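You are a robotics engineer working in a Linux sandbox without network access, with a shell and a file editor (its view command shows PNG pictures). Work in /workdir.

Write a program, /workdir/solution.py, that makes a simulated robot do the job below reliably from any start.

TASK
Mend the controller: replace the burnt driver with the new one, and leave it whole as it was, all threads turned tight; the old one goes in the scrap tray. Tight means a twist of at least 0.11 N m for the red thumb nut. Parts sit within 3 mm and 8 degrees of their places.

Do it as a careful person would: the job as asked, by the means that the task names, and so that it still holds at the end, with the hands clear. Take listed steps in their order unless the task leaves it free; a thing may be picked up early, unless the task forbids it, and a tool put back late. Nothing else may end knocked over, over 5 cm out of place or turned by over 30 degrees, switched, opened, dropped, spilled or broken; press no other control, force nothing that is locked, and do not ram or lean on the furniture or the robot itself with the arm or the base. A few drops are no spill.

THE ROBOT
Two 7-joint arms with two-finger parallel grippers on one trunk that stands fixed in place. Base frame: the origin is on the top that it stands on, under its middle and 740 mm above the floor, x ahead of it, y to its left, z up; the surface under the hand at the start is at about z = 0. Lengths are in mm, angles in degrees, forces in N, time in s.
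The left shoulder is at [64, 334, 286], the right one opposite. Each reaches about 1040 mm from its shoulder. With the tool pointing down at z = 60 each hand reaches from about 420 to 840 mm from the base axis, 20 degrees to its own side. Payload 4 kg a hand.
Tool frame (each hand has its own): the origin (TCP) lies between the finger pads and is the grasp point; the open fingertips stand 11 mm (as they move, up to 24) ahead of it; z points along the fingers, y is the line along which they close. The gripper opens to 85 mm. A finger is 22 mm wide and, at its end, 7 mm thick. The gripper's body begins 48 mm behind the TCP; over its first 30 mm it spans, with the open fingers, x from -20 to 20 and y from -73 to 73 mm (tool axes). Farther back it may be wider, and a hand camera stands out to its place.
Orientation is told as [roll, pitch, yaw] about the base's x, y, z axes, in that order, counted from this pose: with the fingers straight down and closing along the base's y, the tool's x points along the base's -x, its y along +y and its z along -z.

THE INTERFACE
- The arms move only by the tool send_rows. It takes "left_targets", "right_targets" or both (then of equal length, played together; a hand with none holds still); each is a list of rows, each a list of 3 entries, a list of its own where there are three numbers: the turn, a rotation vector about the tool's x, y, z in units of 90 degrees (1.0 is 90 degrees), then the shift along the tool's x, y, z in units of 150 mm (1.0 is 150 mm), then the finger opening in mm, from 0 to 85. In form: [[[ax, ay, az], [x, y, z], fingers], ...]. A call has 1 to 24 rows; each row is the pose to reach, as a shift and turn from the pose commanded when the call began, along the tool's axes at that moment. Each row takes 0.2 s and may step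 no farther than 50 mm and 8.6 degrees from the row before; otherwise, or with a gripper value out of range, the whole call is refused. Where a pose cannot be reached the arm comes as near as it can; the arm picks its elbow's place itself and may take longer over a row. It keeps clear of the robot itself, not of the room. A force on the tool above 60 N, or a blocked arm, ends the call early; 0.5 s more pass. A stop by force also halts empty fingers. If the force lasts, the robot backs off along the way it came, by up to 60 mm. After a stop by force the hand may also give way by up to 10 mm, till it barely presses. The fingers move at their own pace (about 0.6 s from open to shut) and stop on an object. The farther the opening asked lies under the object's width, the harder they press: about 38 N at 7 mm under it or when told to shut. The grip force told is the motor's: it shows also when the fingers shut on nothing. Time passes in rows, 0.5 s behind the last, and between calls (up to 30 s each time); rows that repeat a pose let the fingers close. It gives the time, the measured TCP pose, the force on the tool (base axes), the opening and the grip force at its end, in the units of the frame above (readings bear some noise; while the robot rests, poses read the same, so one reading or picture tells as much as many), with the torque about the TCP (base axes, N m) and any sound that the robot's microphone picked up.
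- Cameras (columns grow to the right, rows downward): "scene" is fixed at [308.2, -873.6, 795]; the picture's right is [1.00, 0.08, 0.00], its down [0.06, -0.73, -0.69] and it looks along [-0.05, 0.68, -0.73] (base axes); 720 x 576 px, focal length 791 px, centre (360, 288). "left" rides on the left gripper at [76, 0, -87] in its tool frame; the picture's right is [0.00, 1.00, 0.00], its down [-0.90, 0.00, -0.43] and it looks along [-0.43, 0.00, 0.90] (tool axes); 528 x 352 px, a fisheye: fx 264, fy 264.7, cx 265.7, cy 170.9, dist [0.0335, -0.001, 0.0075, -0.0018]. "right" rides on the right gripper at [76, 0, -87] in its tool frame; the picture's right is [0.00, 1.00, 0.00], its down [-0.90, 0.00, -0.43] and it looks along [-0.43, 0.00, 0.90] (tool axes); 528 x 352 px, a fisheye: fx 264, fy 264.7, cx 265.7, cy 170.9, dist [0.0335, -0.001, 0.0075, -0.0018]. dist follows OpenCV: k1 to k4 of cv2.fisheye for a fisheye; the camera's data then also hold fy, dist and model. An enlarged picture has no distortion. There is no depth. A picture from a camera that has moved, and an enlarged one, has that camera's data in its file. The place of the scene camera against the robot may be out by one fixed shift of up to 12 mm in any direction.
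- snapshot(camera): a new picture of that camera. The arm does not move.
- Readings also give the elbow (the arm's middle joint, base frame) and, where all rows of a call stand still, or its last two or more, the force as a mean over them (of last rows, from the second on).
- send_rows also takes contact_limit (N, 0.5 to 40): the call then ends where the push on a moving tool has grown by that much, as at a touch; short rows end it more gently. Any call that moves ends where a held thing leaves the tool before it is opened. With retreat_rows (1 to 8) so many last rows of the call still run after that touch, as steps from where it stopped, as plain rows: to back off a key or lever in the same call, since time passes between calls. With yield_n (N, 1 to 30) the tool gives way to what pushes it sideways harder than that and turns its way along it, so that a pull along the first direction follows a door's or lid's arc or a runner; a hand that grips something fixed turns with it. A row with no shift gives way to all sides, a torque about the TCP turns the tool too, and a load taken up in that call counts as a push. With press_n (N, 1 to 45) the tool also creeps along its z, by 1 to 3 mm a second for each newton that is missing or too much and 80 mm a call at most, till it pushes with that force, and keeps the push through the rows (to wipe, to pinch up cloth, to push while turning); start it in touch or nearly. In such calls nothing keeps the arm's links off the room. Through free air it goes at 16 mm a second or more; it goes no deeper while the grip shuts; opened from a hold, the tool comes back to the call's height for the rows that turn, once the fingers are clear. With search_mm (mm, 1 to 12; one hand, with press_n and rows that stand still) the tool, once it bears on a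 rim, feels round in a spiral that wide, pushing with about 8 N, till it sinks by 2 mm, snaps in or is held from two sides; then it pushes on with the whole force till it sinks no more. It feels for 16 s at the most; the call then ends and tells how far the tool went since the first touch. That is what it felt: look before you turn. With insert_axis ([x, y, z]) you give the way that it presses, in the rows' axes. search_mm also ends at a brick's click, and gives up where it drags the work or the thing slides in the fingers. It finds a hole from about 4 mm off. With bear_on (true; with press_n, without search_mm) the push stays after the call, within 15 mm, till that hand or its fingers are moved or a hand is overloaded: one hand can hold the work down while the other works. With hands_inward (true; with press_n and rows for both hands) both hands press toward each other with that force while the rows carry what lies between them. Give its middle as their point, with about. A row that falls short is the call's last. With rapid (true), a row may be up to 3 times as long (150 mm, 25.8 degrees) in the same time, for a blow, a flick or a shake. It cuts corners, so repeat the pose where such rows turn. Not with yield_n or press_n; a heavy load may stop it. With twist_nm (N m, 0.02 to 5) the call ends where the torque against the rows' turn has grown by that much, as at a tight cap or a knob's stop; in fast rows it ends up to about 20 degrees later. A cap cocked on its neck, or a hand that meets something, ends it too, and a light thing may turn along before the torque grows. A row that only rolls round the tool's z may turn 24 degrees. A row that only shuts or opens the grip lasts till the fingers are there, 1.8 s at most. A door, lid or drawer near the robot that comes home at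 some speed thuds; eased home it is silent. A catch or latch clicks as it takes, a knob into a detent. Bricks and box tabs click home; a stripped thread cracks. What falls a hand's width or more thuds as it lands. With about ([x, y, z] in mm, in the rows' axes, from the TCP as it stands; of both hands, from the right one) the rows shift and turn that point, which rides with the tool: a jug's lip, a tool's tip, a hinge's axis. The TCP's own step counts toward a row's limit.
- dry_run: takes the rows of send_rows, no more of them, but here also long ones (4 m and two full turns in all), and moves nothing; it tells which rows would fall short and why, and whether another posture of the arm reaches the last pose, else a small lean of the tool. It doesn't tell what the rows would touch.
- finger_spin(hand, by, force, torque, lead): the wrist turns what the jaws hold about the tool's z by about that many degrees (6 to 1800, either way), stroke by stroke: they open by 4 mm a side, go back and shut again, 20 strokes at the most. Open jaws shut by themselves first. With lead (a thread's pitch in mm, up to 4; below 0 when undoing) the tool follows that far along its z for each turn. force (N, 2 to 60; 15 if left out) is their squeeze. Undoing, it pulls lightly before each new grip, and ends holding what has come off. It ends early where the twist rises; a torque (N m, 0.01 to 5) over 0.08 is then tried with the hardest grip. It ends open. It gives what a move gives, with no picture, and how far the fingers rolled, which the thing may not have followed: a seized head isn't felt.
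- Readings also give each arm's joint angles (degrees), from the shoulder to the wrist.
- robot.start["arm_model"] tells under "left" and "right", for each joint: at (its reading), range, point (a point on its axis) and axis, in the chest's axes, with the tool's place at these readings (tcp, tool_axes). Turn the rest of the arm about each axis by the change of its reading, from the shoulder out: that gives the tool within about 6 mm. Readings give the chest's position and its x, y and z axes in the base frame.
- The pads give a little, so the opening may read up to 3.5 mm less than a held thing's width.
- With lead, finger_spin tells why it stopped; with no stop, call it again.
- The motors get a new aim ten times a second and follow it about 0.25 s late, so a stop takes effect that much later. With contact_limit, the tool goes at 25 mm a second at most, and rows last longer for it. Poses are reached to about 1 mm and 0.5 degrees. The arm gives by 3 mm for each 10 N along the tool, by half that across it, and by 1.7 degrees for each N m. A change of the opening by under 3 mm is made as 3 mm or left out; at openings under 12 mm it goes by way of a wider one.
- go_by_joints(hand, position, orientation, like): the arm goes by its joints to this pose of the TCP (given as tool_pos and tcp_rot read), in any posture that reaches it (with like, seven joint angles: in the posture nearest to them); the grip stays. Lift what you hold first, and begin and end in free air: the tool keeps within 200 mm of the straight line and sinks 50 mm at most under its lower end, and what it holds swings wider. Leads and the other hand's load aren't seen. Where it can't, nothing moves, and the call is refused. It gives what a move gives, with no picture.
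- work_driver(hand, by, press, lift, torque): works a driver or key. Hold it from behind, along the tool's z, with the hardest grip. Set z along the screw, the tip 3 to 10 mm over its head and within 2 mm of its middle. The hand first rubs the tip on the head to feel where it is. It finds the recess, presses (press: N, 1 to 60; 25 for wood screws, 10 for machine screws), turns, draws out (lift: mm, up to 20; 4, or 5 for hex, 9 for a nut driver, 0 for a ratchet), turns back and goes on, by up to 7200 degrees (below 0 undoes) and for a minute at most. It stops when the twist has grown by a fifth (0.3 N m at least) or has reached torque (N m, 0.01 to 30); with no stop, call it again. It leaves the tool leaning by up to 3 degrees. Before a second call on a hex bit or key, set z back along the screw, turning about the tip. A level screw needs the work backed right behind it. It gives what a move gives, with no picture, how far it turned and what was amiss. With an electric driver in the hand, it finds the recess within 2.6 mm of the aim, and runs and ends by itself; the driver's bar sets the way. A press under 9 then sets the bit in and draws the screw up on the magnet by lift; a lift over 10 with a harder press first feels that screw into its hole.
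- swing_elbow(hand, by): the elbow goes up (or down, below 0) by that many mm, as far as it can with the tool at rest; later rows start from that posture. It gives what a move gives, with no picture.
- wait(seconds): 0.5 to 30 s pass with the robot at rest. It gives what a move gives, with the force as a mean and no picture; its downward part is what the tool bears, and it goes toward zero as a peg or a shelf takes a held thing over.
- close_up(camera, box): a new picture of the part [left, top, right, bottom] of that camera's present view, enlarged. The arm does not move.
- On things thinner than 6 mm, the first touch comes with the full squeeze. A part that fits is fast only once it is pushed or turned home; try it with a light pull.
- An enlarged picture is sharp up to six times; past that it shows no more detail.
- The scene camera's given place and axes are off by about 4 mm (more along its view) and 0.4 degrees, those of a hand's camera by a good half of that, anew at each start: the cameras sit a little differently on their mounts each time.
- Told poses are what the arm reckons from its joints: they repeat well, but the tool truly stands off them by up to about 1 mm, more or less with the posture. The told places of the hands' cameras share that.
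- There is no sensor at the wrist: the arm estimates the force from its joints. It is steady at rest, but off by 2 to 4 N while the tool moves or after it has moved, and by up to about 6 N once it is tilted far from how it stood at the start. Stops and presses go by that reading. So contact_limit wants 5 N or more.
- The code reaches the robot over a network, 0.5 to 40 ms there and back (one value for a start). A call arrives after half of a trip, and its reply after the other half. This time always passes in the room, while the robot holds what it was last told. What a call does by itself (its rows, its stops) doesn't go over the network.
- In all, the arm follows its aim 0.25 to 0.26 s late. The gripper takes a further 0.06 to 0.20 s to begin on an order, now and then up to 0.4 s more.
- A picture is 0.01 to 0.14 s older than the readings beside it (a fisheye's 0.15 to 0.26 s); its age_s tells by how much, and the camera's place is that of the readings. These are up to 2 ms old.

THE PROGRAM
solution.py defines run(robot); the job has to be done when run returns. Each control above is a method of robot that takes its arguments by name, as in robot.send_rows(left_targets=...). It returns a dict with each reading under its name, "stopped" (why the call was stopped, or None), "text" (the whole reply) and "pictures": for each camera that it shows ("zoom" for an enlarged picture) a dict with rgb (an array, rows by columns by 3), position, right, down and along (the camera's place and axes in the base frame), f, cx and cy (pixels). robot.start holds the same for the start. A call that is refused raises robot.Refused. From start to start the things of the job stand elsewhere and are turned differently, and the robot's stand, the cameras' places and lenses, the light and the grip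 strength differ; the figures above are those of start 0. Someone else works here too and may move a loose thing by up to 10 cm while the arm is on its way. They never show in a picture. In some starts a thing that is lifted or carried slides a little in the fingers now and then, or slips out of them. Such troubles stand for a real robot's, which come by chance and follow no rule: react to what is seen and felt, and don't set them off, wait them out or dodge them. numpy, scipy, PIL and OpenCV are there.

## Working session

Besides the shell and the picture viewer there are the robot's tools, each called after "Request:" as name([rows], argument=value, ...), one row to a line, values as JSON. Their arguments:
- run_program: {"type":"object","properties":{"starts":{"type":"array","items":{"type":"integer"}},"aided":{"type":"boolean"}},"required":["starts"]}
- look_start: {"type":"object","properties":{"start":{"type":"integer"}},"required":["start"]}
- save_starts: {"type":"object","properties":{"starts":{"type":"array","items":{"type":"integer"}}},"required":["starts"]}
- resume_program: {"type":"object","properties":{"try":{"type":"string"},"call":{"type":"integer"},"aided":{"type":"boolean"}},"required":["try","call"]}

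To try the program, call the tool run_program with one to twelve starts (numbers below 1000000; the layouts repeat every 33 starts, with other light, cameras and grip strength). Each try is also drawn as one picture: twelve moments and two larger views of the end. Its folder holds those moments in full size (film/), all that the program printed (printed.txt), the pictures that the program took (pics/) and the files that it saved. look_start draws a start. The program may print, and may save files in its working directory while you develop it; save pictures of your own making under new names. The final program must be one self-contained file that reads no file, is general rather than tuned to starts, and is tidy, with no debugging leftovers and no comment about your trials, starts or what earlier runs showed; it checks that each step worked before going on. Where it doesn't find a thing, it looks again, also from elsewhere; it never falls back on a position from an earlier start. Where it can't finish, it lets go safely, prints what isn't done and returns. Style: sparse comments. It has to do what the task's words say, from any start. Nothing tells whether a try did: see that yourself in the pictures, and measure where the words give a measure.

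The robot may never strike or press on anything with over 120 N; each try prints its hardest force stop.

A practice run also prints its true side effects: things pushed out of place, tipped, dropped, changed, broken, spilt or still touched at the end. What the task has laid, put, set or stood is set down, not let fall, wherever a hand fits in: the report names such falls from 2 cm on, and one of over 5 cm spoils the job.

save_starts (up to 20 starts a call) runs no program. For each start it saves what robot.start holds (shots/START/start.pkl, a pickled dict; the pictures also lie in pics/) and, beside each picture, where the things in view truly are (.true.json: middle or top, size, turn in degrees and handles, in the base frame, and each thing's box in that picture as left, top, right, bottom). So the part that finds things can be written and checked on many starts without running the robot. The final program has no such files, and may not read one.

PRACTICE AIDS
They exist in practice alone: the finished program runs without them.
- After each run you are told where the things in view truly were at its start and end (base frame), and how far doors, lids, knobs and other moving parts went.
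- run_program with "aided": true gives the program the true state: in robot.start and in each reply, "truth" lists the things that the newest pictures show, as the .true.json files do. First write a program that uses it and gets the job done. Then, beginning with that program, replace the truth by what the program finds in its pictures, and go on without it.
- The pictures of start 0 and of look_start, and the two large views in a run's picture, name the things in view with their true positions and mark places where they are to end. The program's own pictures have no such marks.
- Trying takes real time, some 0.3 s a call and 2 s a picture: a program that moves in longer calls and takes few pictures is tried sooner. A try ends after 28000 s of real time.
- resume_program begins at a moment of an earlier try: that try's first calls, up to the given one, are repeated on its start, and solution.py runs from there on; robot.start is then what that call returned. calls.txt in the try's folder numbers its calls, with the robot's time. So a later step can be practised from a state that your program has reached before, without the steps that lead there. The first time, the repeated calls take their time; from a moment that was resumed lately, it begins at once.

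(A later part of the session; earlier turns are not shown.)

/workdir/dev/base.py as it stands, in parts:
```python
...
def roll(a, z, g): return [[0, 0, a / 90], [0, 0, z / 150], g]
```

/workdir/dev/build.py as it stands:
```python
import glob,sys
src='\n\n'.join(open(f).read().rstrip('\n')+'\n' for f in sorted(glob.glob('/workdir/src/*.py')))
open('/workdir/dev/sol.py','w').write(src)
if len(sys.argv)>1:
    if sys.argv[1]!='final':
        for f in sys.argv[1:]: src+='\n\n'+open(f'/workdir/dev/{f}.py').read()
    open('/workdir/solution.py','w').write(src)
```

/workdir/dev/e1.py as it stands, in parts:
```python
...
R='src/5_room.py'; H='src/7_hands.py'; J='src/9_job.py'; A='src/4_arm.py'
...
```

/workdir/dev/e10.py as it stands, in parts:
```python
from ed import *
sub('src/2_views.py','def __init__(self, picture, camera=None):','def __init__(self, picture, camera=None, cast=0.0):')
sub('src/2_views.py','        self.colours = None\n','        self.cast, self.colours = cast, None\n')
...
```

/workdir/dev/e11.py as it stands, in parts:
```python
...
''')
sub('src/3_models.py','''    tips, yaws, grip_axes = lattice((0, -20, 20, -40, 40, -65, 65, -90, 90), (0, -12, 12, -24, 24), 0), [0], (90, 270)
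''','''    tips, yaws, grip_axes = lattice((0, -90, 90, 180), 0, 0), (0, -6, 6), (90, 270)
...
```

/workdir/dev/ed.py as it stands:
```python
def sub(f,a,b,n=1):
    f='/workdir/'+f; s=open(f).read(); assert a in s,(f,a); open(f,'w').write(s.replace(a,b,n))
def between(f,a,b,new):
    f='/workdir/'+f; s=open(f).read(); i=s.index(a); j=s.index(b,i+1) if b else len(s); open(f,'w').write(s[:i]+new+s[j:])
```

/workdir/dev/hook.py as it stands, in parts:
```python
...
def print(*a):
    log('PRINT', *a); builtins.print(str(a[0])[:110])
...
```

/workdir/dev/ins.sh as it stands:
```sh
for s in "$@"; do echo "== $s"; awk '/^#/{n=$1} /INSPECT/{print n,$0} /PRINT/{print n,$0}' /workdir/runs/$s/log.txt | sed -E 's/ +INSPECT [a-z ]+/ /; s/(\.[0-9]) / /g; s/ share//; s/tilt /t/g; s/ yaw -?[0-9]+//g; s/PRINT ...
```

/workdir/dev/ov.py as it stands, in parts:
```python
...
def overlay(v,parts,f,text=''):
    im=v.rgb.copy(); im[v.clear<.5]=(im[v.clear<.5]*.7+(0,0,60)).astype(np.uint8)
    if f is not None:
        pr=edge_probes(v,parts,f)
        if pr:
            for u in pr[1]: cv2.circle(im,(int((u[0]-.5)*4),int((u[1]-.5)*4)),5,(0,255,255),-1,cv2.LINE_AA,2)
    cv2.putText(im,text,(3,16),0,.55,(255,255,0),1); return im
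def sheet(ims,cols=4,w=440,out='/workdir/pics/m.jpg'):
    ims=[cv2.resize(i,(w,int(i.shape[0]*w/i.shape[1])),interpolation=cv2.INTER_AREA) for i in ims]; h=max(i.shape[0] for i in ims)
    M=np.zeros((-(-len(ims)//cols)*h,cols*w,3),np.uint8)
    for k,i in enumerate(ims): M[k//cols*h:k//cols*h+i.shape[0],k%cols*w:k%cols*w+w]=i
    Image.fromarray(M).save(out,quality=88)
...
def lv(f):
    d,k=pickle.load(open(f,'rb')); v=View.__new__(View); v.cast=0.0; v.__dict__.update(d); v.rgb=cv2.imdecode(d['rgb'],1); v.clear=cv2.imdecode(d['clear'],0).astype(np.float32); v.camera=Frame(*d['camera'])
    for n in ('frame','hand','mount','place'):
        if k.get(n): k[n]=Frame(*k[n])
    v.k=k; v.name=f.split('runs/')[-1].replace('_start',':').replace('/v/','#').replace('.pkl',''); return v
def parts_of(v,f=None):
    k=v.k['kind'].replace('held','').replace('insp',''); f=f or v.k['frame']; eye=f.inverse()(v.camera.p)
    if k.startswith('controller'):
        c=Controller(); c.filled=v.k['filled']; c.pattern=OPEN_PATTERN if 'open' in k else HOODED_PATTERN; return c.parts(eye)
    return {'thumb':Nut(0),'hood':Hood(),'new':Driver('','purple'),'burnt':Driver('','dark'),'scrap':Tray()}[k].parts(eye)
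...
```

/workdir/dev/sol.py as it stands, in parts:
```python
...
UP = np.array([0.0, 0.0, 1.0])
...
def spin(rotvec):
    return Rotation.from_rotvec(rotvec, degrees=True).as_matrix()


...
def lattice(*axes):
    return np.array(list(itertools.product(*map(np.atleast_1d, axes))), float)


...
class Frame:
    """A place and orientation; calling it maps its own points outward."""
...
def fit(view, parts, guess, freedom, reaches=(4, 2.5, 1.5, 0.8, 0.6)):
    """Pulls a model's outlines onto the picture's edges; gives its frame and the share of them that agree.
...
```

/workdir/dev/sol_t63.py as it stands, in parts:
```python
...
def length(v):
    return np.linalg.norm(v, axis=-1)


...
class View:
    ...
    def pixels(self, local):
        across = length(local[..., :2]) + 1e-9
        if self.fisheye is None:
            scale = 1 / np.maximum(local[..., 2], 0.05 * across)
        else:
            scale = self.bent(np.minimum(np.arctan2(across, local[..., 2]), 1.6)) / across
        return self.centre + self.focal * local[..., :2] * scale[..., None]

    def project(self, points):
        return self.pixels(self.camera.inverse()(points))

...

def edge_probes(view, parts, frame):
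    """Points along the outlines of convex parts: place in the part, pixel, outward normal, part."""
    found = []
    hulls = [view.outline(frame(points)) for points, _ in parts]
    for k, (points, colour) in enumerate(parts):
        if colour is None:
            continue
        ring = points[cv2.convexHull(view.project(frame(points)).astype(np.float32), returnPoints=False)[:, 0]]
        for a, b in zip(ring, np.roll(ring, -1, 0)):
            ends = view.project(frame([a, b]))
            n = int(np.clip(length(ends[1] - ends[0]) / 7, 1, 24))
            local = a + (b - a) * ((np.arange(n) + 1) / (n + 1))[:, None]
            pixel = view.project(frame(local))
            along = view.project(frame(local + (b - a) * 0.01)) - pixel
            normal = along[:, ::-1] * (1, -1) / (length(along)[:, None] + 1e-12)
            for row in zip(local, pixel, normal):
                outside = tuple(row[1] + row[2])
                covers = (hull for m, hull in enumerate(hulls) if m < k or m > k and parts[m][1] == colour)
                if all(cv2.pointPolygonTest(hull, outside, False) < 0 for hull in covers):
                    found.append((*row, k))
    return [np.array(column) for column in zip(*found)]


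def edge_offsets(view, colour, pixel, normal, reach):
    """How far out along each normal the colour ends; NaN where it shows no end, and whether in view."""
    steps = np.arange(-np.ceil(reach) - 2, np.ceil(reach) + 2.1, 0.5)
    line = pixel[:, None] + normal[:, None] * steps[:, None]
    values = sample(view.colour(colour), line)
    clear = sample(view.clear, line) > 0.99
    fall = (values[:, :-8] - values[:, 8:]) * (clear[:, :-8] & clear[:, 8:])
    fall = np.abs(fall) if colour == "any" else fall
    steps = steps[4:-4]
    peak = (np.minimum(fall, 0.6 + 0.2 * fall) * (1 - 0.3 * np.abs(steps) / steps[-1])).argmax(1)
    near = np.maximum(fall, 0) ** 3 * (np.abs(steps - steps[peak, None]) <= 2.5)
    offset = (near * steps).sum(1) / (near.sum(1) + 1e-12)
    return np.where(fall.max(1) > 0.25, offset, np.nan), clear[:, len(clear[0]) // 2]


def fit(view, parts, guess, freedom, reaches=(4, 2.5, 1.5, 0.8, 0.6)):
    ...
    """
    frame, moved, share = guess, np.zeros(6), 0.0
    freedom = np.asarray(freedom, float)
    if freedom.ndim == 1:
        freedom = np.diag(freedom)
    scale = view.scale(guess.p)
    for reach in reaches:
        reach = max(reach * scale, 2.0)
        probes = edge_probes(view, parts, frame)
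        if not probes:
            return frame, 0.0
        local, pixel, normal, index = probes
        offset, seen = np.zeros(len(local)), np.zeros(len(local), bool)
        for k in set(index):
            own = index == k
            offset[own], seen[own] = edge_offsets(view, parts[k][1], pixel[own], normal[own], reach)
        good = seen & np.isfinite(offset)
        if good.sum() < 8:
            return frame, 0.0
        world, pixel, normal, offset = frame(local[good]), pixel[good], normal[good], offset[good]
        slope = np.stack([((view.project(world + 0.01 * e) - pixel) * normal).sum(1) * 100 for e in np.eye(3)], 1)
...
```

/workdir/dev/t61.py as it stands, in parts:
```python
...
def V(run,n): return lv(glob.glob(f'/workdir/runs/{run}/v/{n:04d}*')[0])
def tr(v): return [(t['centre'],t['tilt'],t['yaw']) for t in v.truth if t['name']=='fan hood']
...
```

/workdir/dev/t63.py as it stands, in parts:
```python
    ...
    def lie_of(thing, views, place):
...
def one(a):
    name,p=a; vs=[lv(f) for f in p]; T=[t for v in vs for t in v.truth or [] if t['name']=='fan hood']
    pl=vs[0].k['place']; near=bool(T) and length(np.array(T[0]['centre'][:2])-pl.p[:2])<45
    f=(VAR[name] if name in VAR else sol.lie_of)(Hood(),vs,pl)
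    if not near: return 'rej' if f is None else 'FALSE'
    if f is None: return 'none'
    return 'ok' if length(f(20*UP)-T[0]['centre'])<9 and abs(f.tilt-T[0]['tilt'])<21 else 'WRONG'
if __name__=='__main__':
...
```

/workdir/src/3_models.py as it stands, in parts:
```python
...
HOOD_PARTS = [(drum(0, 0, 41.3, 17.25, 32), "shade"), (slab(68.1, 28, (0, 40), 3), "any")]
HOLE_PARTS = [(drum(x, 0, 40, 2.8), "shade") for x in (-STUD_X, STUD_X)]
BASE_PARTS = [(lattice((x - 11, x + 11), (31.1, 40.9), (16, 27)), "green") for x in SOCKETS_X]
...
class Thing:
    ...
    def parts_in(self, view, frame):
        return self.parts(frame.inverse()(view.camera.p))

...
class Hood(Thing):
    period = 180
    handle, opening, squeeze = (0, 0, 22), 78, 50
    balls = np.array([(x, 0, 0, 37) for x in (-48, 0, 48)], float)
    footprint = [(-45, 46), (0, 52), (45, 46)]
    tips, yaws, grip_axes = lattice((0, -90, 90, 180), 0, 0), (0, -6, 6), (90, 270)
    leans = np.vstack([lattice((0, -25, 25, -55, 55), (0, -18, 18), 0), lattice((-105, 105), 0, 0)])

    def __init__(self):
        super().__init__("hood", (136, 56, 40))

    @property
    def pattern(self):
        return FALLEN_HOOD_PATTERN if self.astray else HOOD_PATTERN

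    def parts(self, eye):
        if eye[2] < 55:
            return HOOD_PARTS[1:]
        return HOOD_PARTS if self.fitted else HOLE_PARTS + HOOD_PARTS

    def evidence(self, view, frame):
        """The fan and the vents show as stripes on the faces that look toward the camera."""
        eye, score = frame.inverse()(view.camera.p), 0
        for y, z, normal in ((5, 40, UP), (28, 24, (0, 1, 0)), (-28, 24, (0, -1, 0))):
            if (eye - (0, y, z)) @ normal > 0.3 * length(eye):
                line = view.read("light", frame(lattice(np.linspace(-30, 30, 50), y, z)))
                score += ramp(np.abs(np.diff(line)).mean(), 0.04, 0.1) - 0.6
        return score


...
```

```bash
cd /workdir; bash dev/ins.sh 046_start14 046_start13 046_start19 046_start18| cut -c1-1500; ls runs/046_start14/v | grep insp | tr '\n' ' '
```

```text
== 046_start14
#107 PRINT drop True;#118 177 135 46 t22 true 177 135 47 t23;#136 308 334 20 t0 true 309 334 20 t0;#146 PRINT drop True;#156 170 64 28 NONE true 168 55 35 t163;#164 209 149 52 NONE true 168 55 35 t163;#174 -81 -161 28 NONE true 168 55 35 t163;#189  hood cannot be made out;#198 172 57 28 NONE true 168 55 35 t163;#209 -88 -169 20 NONE true 168 55 35 t163;#230  hood is nowhere to be seen;#237 172 55 36 NONE true 168 55 35 t163;#250 -58 -88 44 NONE true 168 55 35 t163;#262 194 147 44 NONE true 168 55 35 t163;#280  hood is nowhere to be seen;#286 171 63 28 NONE true 168 55 35 t163;#318 -68 -180 60 NONE true 168 55 35 t163;#339  hood is nowhere to be seen;#345 173 46 28 NONE true 168 55 35 t163;#357 -80 -152 28 NONE true 168 55 35 t163;#378  hood is nowhere to be seen;#384 181 46 20 NONE true 168 55 35 t163;#402 -74 -95 44 NONE true 168 55 35 t163;#426 -91 -240 20 NONE true 168 55 35 t163;#448  hood is nowhere to be seen;#449 PRINT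 Not done: drop; drop; end;
== 046_start13
#103 PRINT drop True;#115 109 211 20 t180 true 110 208 20 t180;#142 354 -131 28 t90 true 355 -131 28 t90;#164 348 -129 20 t0 true 348 -130 20 t0;#175 PRINT drop True;#186 264 249 47 t6 true 265 249 47 t5;#206 330 -88 20 t0 true 330 -90 20 t0;#216 PRINT drop True;#227 276 183 49 t20 true 276 183 50 t21;#246 337 -90 20 t0 true 337 -91 20 t0;#256 PRINT drop True;#268 273 255 48 t3 true 273 255 49 t3;#288 331 -35 20 t0 true 331 -36 20 t0;#288 PRINT The controller is mended.;
== 046_start19
#103 PRINT drop True;#113 348 107 20 t180 true 347 107 20 t180;#138 353 347 28 t90 true 351 348 28 t90;#160 317 333 20 t0 true 316 332 20 t0;#174 PRINT drop True;#184 230 186 54 t15 true 230 187 54 t15;#212 229 376 20 t0 true 228 375 20 t0;#227 PRINT drop True;#237 187 160 49 t22 true 188 160 49 t22;#255 475 261 20 t0 true 475 262 20 t0;#264 PRINT drop True;#275 219 193 49 t10 true 219 194 48 t11;#299 230 378 20 t0 true 229 377 20 t0;#299 PRINT The controller is mended.;
== 046_start18
#104 PRINT drop True;#115 369 -203 20 t180 true 373 -204 20 t180;#144 461 -573 28 t90 true 460 -571 28 t90;#166 460 -569 20 t0 true 461 -569 20 t0;#177 PRINT drop True;#188 282 -227 53 t10 true 282 -228 53 t10;#208 542 -342 20 t0 true 542 -342 20 t0;#218 PRINT drop True;#228 350 -152 20 t180 true 348 -149 20 t180;#251 585 -355 29 t94 true 585 -355 28 t90;#272 564 -336 20 t0 true 564 -336 20 t0;#282 PRINT drop True;#292 250 -193 46 t18 true 251 -194 46 t19;#311 536 -341 20 t0 true 536 -341 20 t0;#311 PRINT The controller is mended.;
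0116_insphood.pkl 0118_insphood.pkl 0134_insphood.pkl 0136_insphood.pkl 0154_insphood.pkl 0156_insphood.pkl 0162_insphood.pkl 0164_insphood.pkl 0172_insphood.pkl 0174_insphood.pkl 0196_insphood.pkl 0198_insphood.pkl 0207_insphood.pkl 0209_insphood.pkl 0235_insphood.pkl 0237_insphood.pkl 0248_insphood.pkl 0250_insphood.pkl 0260_insphood.pkl 0262_insphood.pkl 0284_insphood.pkl 0286_insphood.pkl 0316_insphood.pkl 0318_insphood.pkl 0343_insphood.pkl 0345_insphood.pkl 0355_insphood.pkl 0357_insphood.pkl 0382_insphood.pkl 0384_insphood.pkl 0400_insphood.pkl 0402_insphood.pkl 0422_insphood.pkl 0426_insphood.pkl 
```

```bash
cd /workdir; python3 dev/ov.py 4 380 046:14:0154* 046:14:0156* 046:14:0196* 046:14:0198*; cat dev/t63.out | cut -c1-700 | tail -n +3
```

```text
(no output)
```

View /workdir/pics/m.jpg

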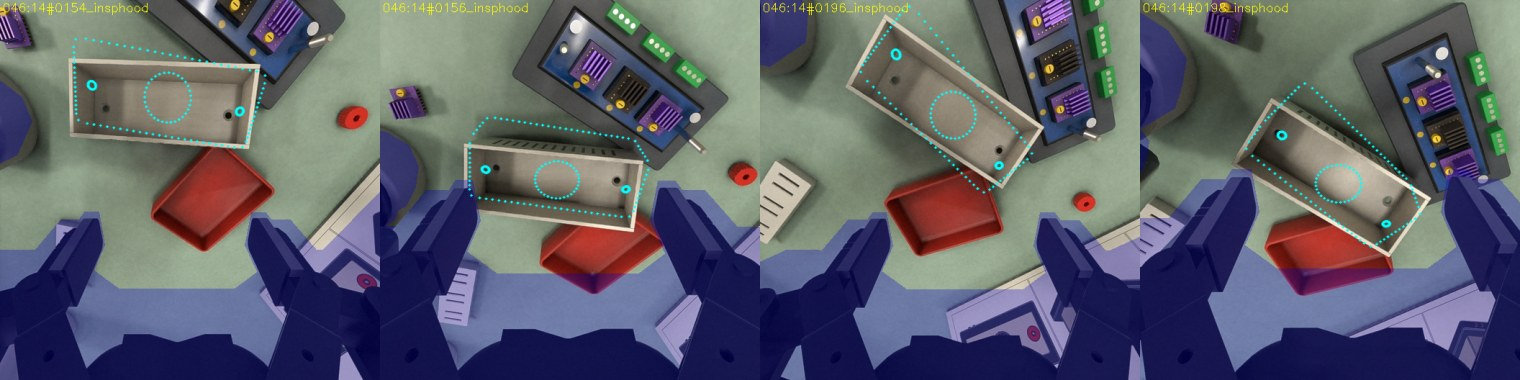

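```bash
cd /workdir; pkill -f t63.py; python3 - <<'EOF'
import sys; sys.path.insert(0,'dev')
from ed import *
f='src/2_views.py'
between(f,"def edge_probes(","def edge_offsets(",'''def is_outside(hull, pixels):
    normals = (np.roll(hull, -1, 0) - hull)[:, ::-1] * (1, -1)
    return (pixels @ normals.T > (hull * normals).sum(1)).any(1)


def edge_probes(view, parts, frame):
    """Points along the outlines of convex parts: place in the part, pixel, outward normal, part."""
    found = []
    corners = [view.project(frame(points)) for points, _ in parts]
    rings = [cv2.convexHull(pixels.astype(np.float32), returnPoints=False)[:, 0] for pixels in corners]
    for k, (points, colour) in enumerate(parts):
        if colour is None:
            continue
        starts, ends = rings[k], np.roll(rings[k], -1)
        counts = np.clip(length(corners[k][ends] - corners[k][starts]) / 7, 1, 24).astype(int)
        shares = np.concatenate([np.arange(1, n + 1) / (n + 1) for n in counts])
        edges = np.repeat(points[ends] - points[starts], counts, 0)
        local = np.repeat(points[starts], counts, 0) + edges * shares[:, None]
        pixel = view.project(frame(local))
        along = view.project(frame(local + edges * 0.01)) - pixel
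        normal = along[:, ::-1] * (1, -1) / (length(along)[:, None] + 1e-12)
        shown = np.ones(len(local), bool)
        for m, (_, other) in enumerate(parts):
            if m < k or m > k and other == colour:
                shown &= is_outside(corners[m][rings[m]], pixel + normal)
        found.append((local[shown], pixel[shown], normal[shown], np.full(shown.sum(), k)))
    return [np.concatenate(column) for column in zip(*found)]


''')
sub(f,'''        probes = edge_probes(view, parts, frame)
        if not probes:
            return frame, 0.0
        local, pixel, normal, index = probes
''','''        local, pixel, normal, index = edge_probes(view, parts, frame)
''')
EOF
python3 dev/build.py hook hooddrops; cd dev; cat > t64.py <<'EOF'
from ov import *
import sol_t63 as old, time
bad=0;t0=t1=0;n=0
for f in sorted(glob.glob('/workdir/runs/045_start14[345]/v/*'))[::2]:
    v=lv(f)
    if not v.k.get('frame'): continue
    p=parts_of(v); a=time.time(); A=old.edge_probes(v,p,v.k['frame']); b=time.time(); B=edge_probes(v,p,v.k['frame']); t1+=time.time()-b; t0+=b-a; n+=1
    if A[0].shape!=B[0].shape or any(np.abs(x-y).max()>1e-6 for x,y in zip(A,B)): bad+=1; print(f,A[0].shape,B[0].shape)
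print(n,bad,t0,t1)
EOF
python3 t64.py; sed -n '/^def slab/,/^def /p;/^class Frame/,/^def /p;/^def length/,/^def /p;/^def spin/,/^def /p' ../src/1_basics.py
```

```text
82 0 0.2724597454071045 0.05159926414489746
def spin(rotvec):
    return Rotation.from_rotvec(rotvec, degrees=True).as_matrix()


def rotvec_of(matrix):
def length(v):
    return np.linalg.norm(v, axis=-1)


def bearing(v):
class Frame:
    """A place and orientation; calling it maps its own points outward."""

    def __init__(self, p, R=np.eye(3)):
        self.p, self.R = np.array(p, float), np.array(R, float)

    def __call__(self, points):
        return np.asarray(points, float) @ self.R.T + self.p

    def __matmul__(self, other):
        return Frame(self(other.p), self.R @ other.R)

    def inverse(self):
        return Frame(-self.p @ self.R, self.R.T)

    def shifted(self, by):
        return Frame(self.p + by, self.R)

    @property
    def yaw(self):
        return float(bearing(self.R[:, 0]))

    @property
    def tilt(self):
        return float(np.degrees(np.arccos(np.clip(self.R[2, 2], -1, 1))))


def level(x, y, z=0.0, yaw=0.0):
```

```bash
cd /workdir; grep -n "def slab" -A6 src/*.py; python3 - <<'EOF'
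import sys; sys.path.insert(0,'dev')
from ed import *
f='src/3_models.py'
sub(f,"    leans = np.vstack([lattice((0, -25, 25, -55, 55), (0, -18, 18), 0), lattice((-105, 105), 0, 0)])",
 "    leans = lattice((0, -25, 25, -55, 55, -100, 100, -165, 165), (0, -18, 18), 0)")
sub(f,"HOLE_PARTS = [","HOLLOW_PARTS = [(lattice((-65.6, 65.6), (-25.5, 25.5), 0), \"shade\")]\nHOLE_PARTS = [")
sub(f,'''        if eye[2] < 55:
            return HOOD_PARTS[1:]
''','''        if eye[2] < 55:
            return HOLLOW_PARTS * int(eye[2] < -30) + HOOD_PARTS[1:]
''')
sub('dev/t63.py',"    if not near: return 'rej' if f is None else 'FALSE'\n    if f is None: return 'none'\n","    if f is None: return 'none' if near else 'rej'\n    if not T or length(f(20*UP)-T[0]['centre'])>40: return 'FALSE'\n")
EOF
python3 dev/build.py hook hooddrops; cd dev; cat > t65.py <<'EOF'
from t61 import *
ims=[]
for run,ns in (('046_start14',(154,156)),('045_start149',(217,219))):
    vs=[V(run,n) for n in ns]; h=Hood(); t=time.time(); f=lie_of(h,vs,vs[0].k['place']); print(f and (f(20*UP),f.tilt),tr(vs[0]),time.time()-t)
    c,t,y=tr(vs[0])[0]; R=spin(y*UP)@spin((180,0,0)); f=f or Frame(np.array(c)-R@(0,0,20),R)
    for v in vs:
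        g,s=fit(v,h.parts_in(v,f),f,(3,3,3,1,1,3)); ims.append(overlay(v,h.parts_in(v,g),g,'%.2f'%s))
sheet(ims,2,600)
EOF
python3 t65.py
```

```text
src/3_models.py:45:def slab(x, y, zs, corner):
src/3_models.py-46-    return np.vstack([lattice((corner - x, x - corner), (-y, y), zs), lattice((-x, x), (corner - y, y - corner), zs)])
src/3_models.py-47-
src/3_models.py-48-
src/3_models.py-49-# Outlines, for measuring things from near: convex parts and the colour that ends at their edge.
src/3_models.py-50-KNURL, HUB = (drum(0, 0, (4.2, 13.4), 10.45), "red"), (drum(0, 0, (0.2, 4.2), 6.5), "red")
src/3_models.py-51-NUT_FACE = np.stack([drum(0, 0, 13.4, radius) for radius in np.arange(4.5, 8.6, 0.5)], 1)
(array([168.56,  54.92,  35.03]), 163.0922767180784) [([168.0, 55.0, 35.0], 163, 13.0)] 1.699723243713379
None [([266.0, -548.0, 20.0], 180, -60.0)] 1.7354743480682373
```

View /workdir/pics/m.jpg

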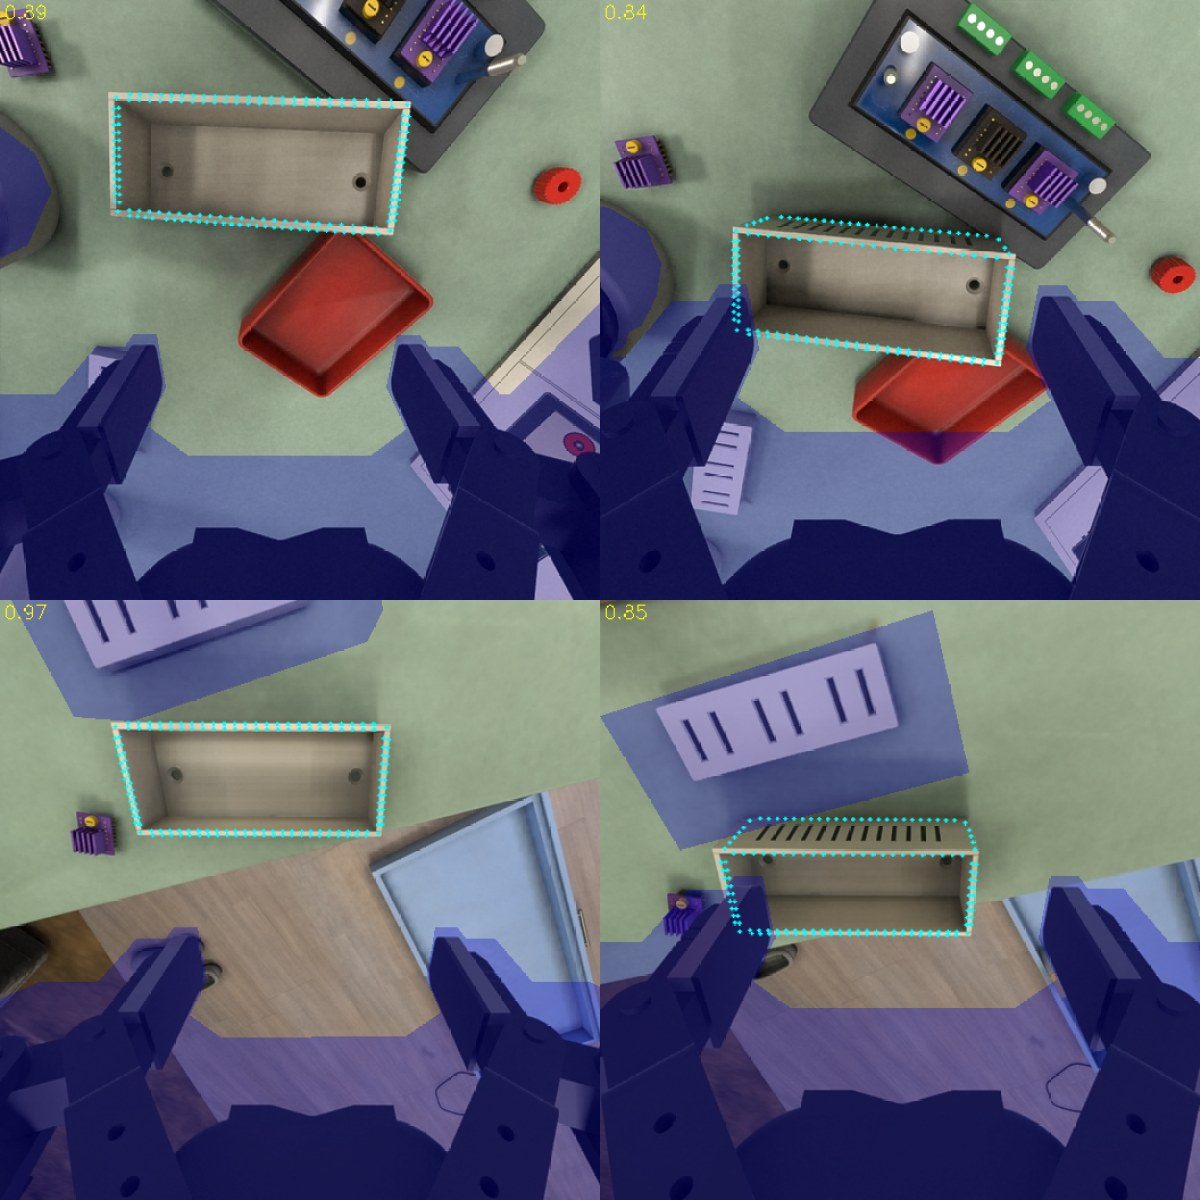

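```bash
cd /workdir; ls; ls src dev; wc -l src/*; cat dev/t63.py
```

```text
bak
dev
pics
runs
shots
solution.py
src
start0
dev:
A.txt
B.txt
base.py
build.py
c1.py
c2.py
c3.py
drops.py
drops2.py
e1.py
e10.py
e11.py
e2.py
e3.py
e4.py
e5.py
e6.py
e7.py
e8.py
e9.py
ed.py
fake.py
grid.py
hooddrops.py
hook.py
ins.sh
kin.py
lg.py
mont.py
mp.py
nip.py
nip2.py
nst.py
nst2.py
nut.py
ov.py
q0.py
q3.py
q3b.py
raw.py
res.py
sol.py
sol_t63.py
st2.py
st3.py
sum.py
surv.py
survey.py
t1.py
t10.py
t11.py
t12.py
t13.py
t14.py
t15.py
t16.py
t17.py
t17b.py
t18.py
t2.py
t20.py
t21.py
t22.py
t23.py
t24.py
t25.py
t26.py
t27.py
t28.py
t29.py
t3.py
t30.py
t31.py
t32.py
t33.py
t34.py
t35.py
t36.py
t37.py
t38.py
t39.py
t4.py
t5.py
t50.py
t6.py
t60.py
t61.py
t62.py
t63.out
t63.py
t64.py
t65.py
t7.py
t8.py
t9.py
x_cal.py

src:
1_basics.py
2_views.py
3_models.py
4_arm.py
5_room.py
6_sight.py
7_hands.py
8_rescue.py
9_job.py
   101 src/1_basics.py
   262 src/2_views.py
   211 src/3_models.py
   242 src/4_arm.py
   204 src/5_room.py
   125 src/6_sight.py
   363 src/7_hands.py
   165 src/8_rescue.py
   502 src/9_job.py
  2175 total
from ov import *
import multiprocessing as mp, time, os, sol
cv2.setNumThreads(0)
fs=sorted(glob.glob('/workdir/runs/*/v/*insphood*')); pairs=[p for p in zip(fs[::2],fs[1::2]) if 'place' in pickle.load(open(p[0],'rb'))[1]]
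def variant(reach,free,offs,yaws):
    def lie_of(thing, views, place):
        lies = [(tip, 0) for tip in thing.tips] + [(tip, 6) for tip in thing.leans]
        below = views[0].at_height(views[0].project(place(thing.middle)), thing.middle[2])
        results = []
        for (tip, lean), (off,yaw) in itertools.product(lies, zip(offs,yaws)):
            R = spin((place.yaw + yaw) * UP) @ Rotation.from_euler("xyz", tip, degrees=True).as_matrix()
            frame = Frame((place(thing.middle) if lean else below) - R @ thing.middle+place.R@off, R)
            lowest = frame(thing.corners)[:, 2].min()
            frame = frame if lean and lowest > 0 else frame.shifted(-lowest * UP)
            for view,re in zip(views * 2,reach):
                frame, _ = fit(view, thing.parts_in(view, frame), frame, (free, free, lean, lean, lean, 5), re)
            first, share = fit(views[0], thing.parts_in(views[0], frame), frame, (4, 4, 0.05, lean, lean, 10))
            second, more = fit(views[1], thing.parts_in(views[1], first), first, (0.5, 0.5, 3, lean, lean, 2))
            score = share + more + thing.evidence(views[0], first) + thing.evidence(views[1], second) - lean / 40
            frame = second if lean else first
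            results.append((score + min(frame(thing.corners)[:, 2].min(), 0) / 8, share, frame))
        score, share, frame = max(results, key=lambda result: result[0])
        return frame if score > 1.3 and share > 0.4 else None
    return lie_of
Z=[(0,0,0)]*3
VAR={'old':variant([(10,6)]*4,5,Z,(0,-6,6)),'wide':variant([(18,12)]*2+[(10,6)]*2,8,Z,(0,-6,6)),
 'offs':variant([(10,6)]*4,5,[(0,0,0),(12,0,0),(-12,0,0),(0,9,0),(0,-9,0)],(0,-5,5,5,-5))}
def one(a):
    name,p=a; vs=[lv(f) for f in p]; T=[t for v in vs for t in v.truth or [] if t['name']=='fan hood']
    pl=vs[0].k['place']; near=bool(T) and length(np.array(T[0]['centre'][:2])-pl.p[:2])<45
    f=(VAR[name] if name in VAR else sol.lie_of)(Hood(),vs,pl)
    if f is None: return 'none' if near else 'rej'
    if not T or length(f(20*UP)-T[0]['centre'])>40: return 'FALSE'
    return 'ok' if length(f(20*UP)-T[0]['centre'])<9 and abs(f.tilt-T[0]['tilt'])<21 else 'WRONG'
if __name__=='__main__':
    import collections
    with mp.Pool(os.cpu_count()) as P:
        for name in sys.argv[1:]:
            t=time.time(); r=P.map(one,[(name,p) for p in pairs],1); print(name,collections.Counter(r),round(time.time()-t)); print('  ',[(p[0].split('runs/')[1][:-13].replace('_start',':').replace('/v/','#'),x) for p,x in zip(pairs,r) if x not in('ok','rej')])
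```

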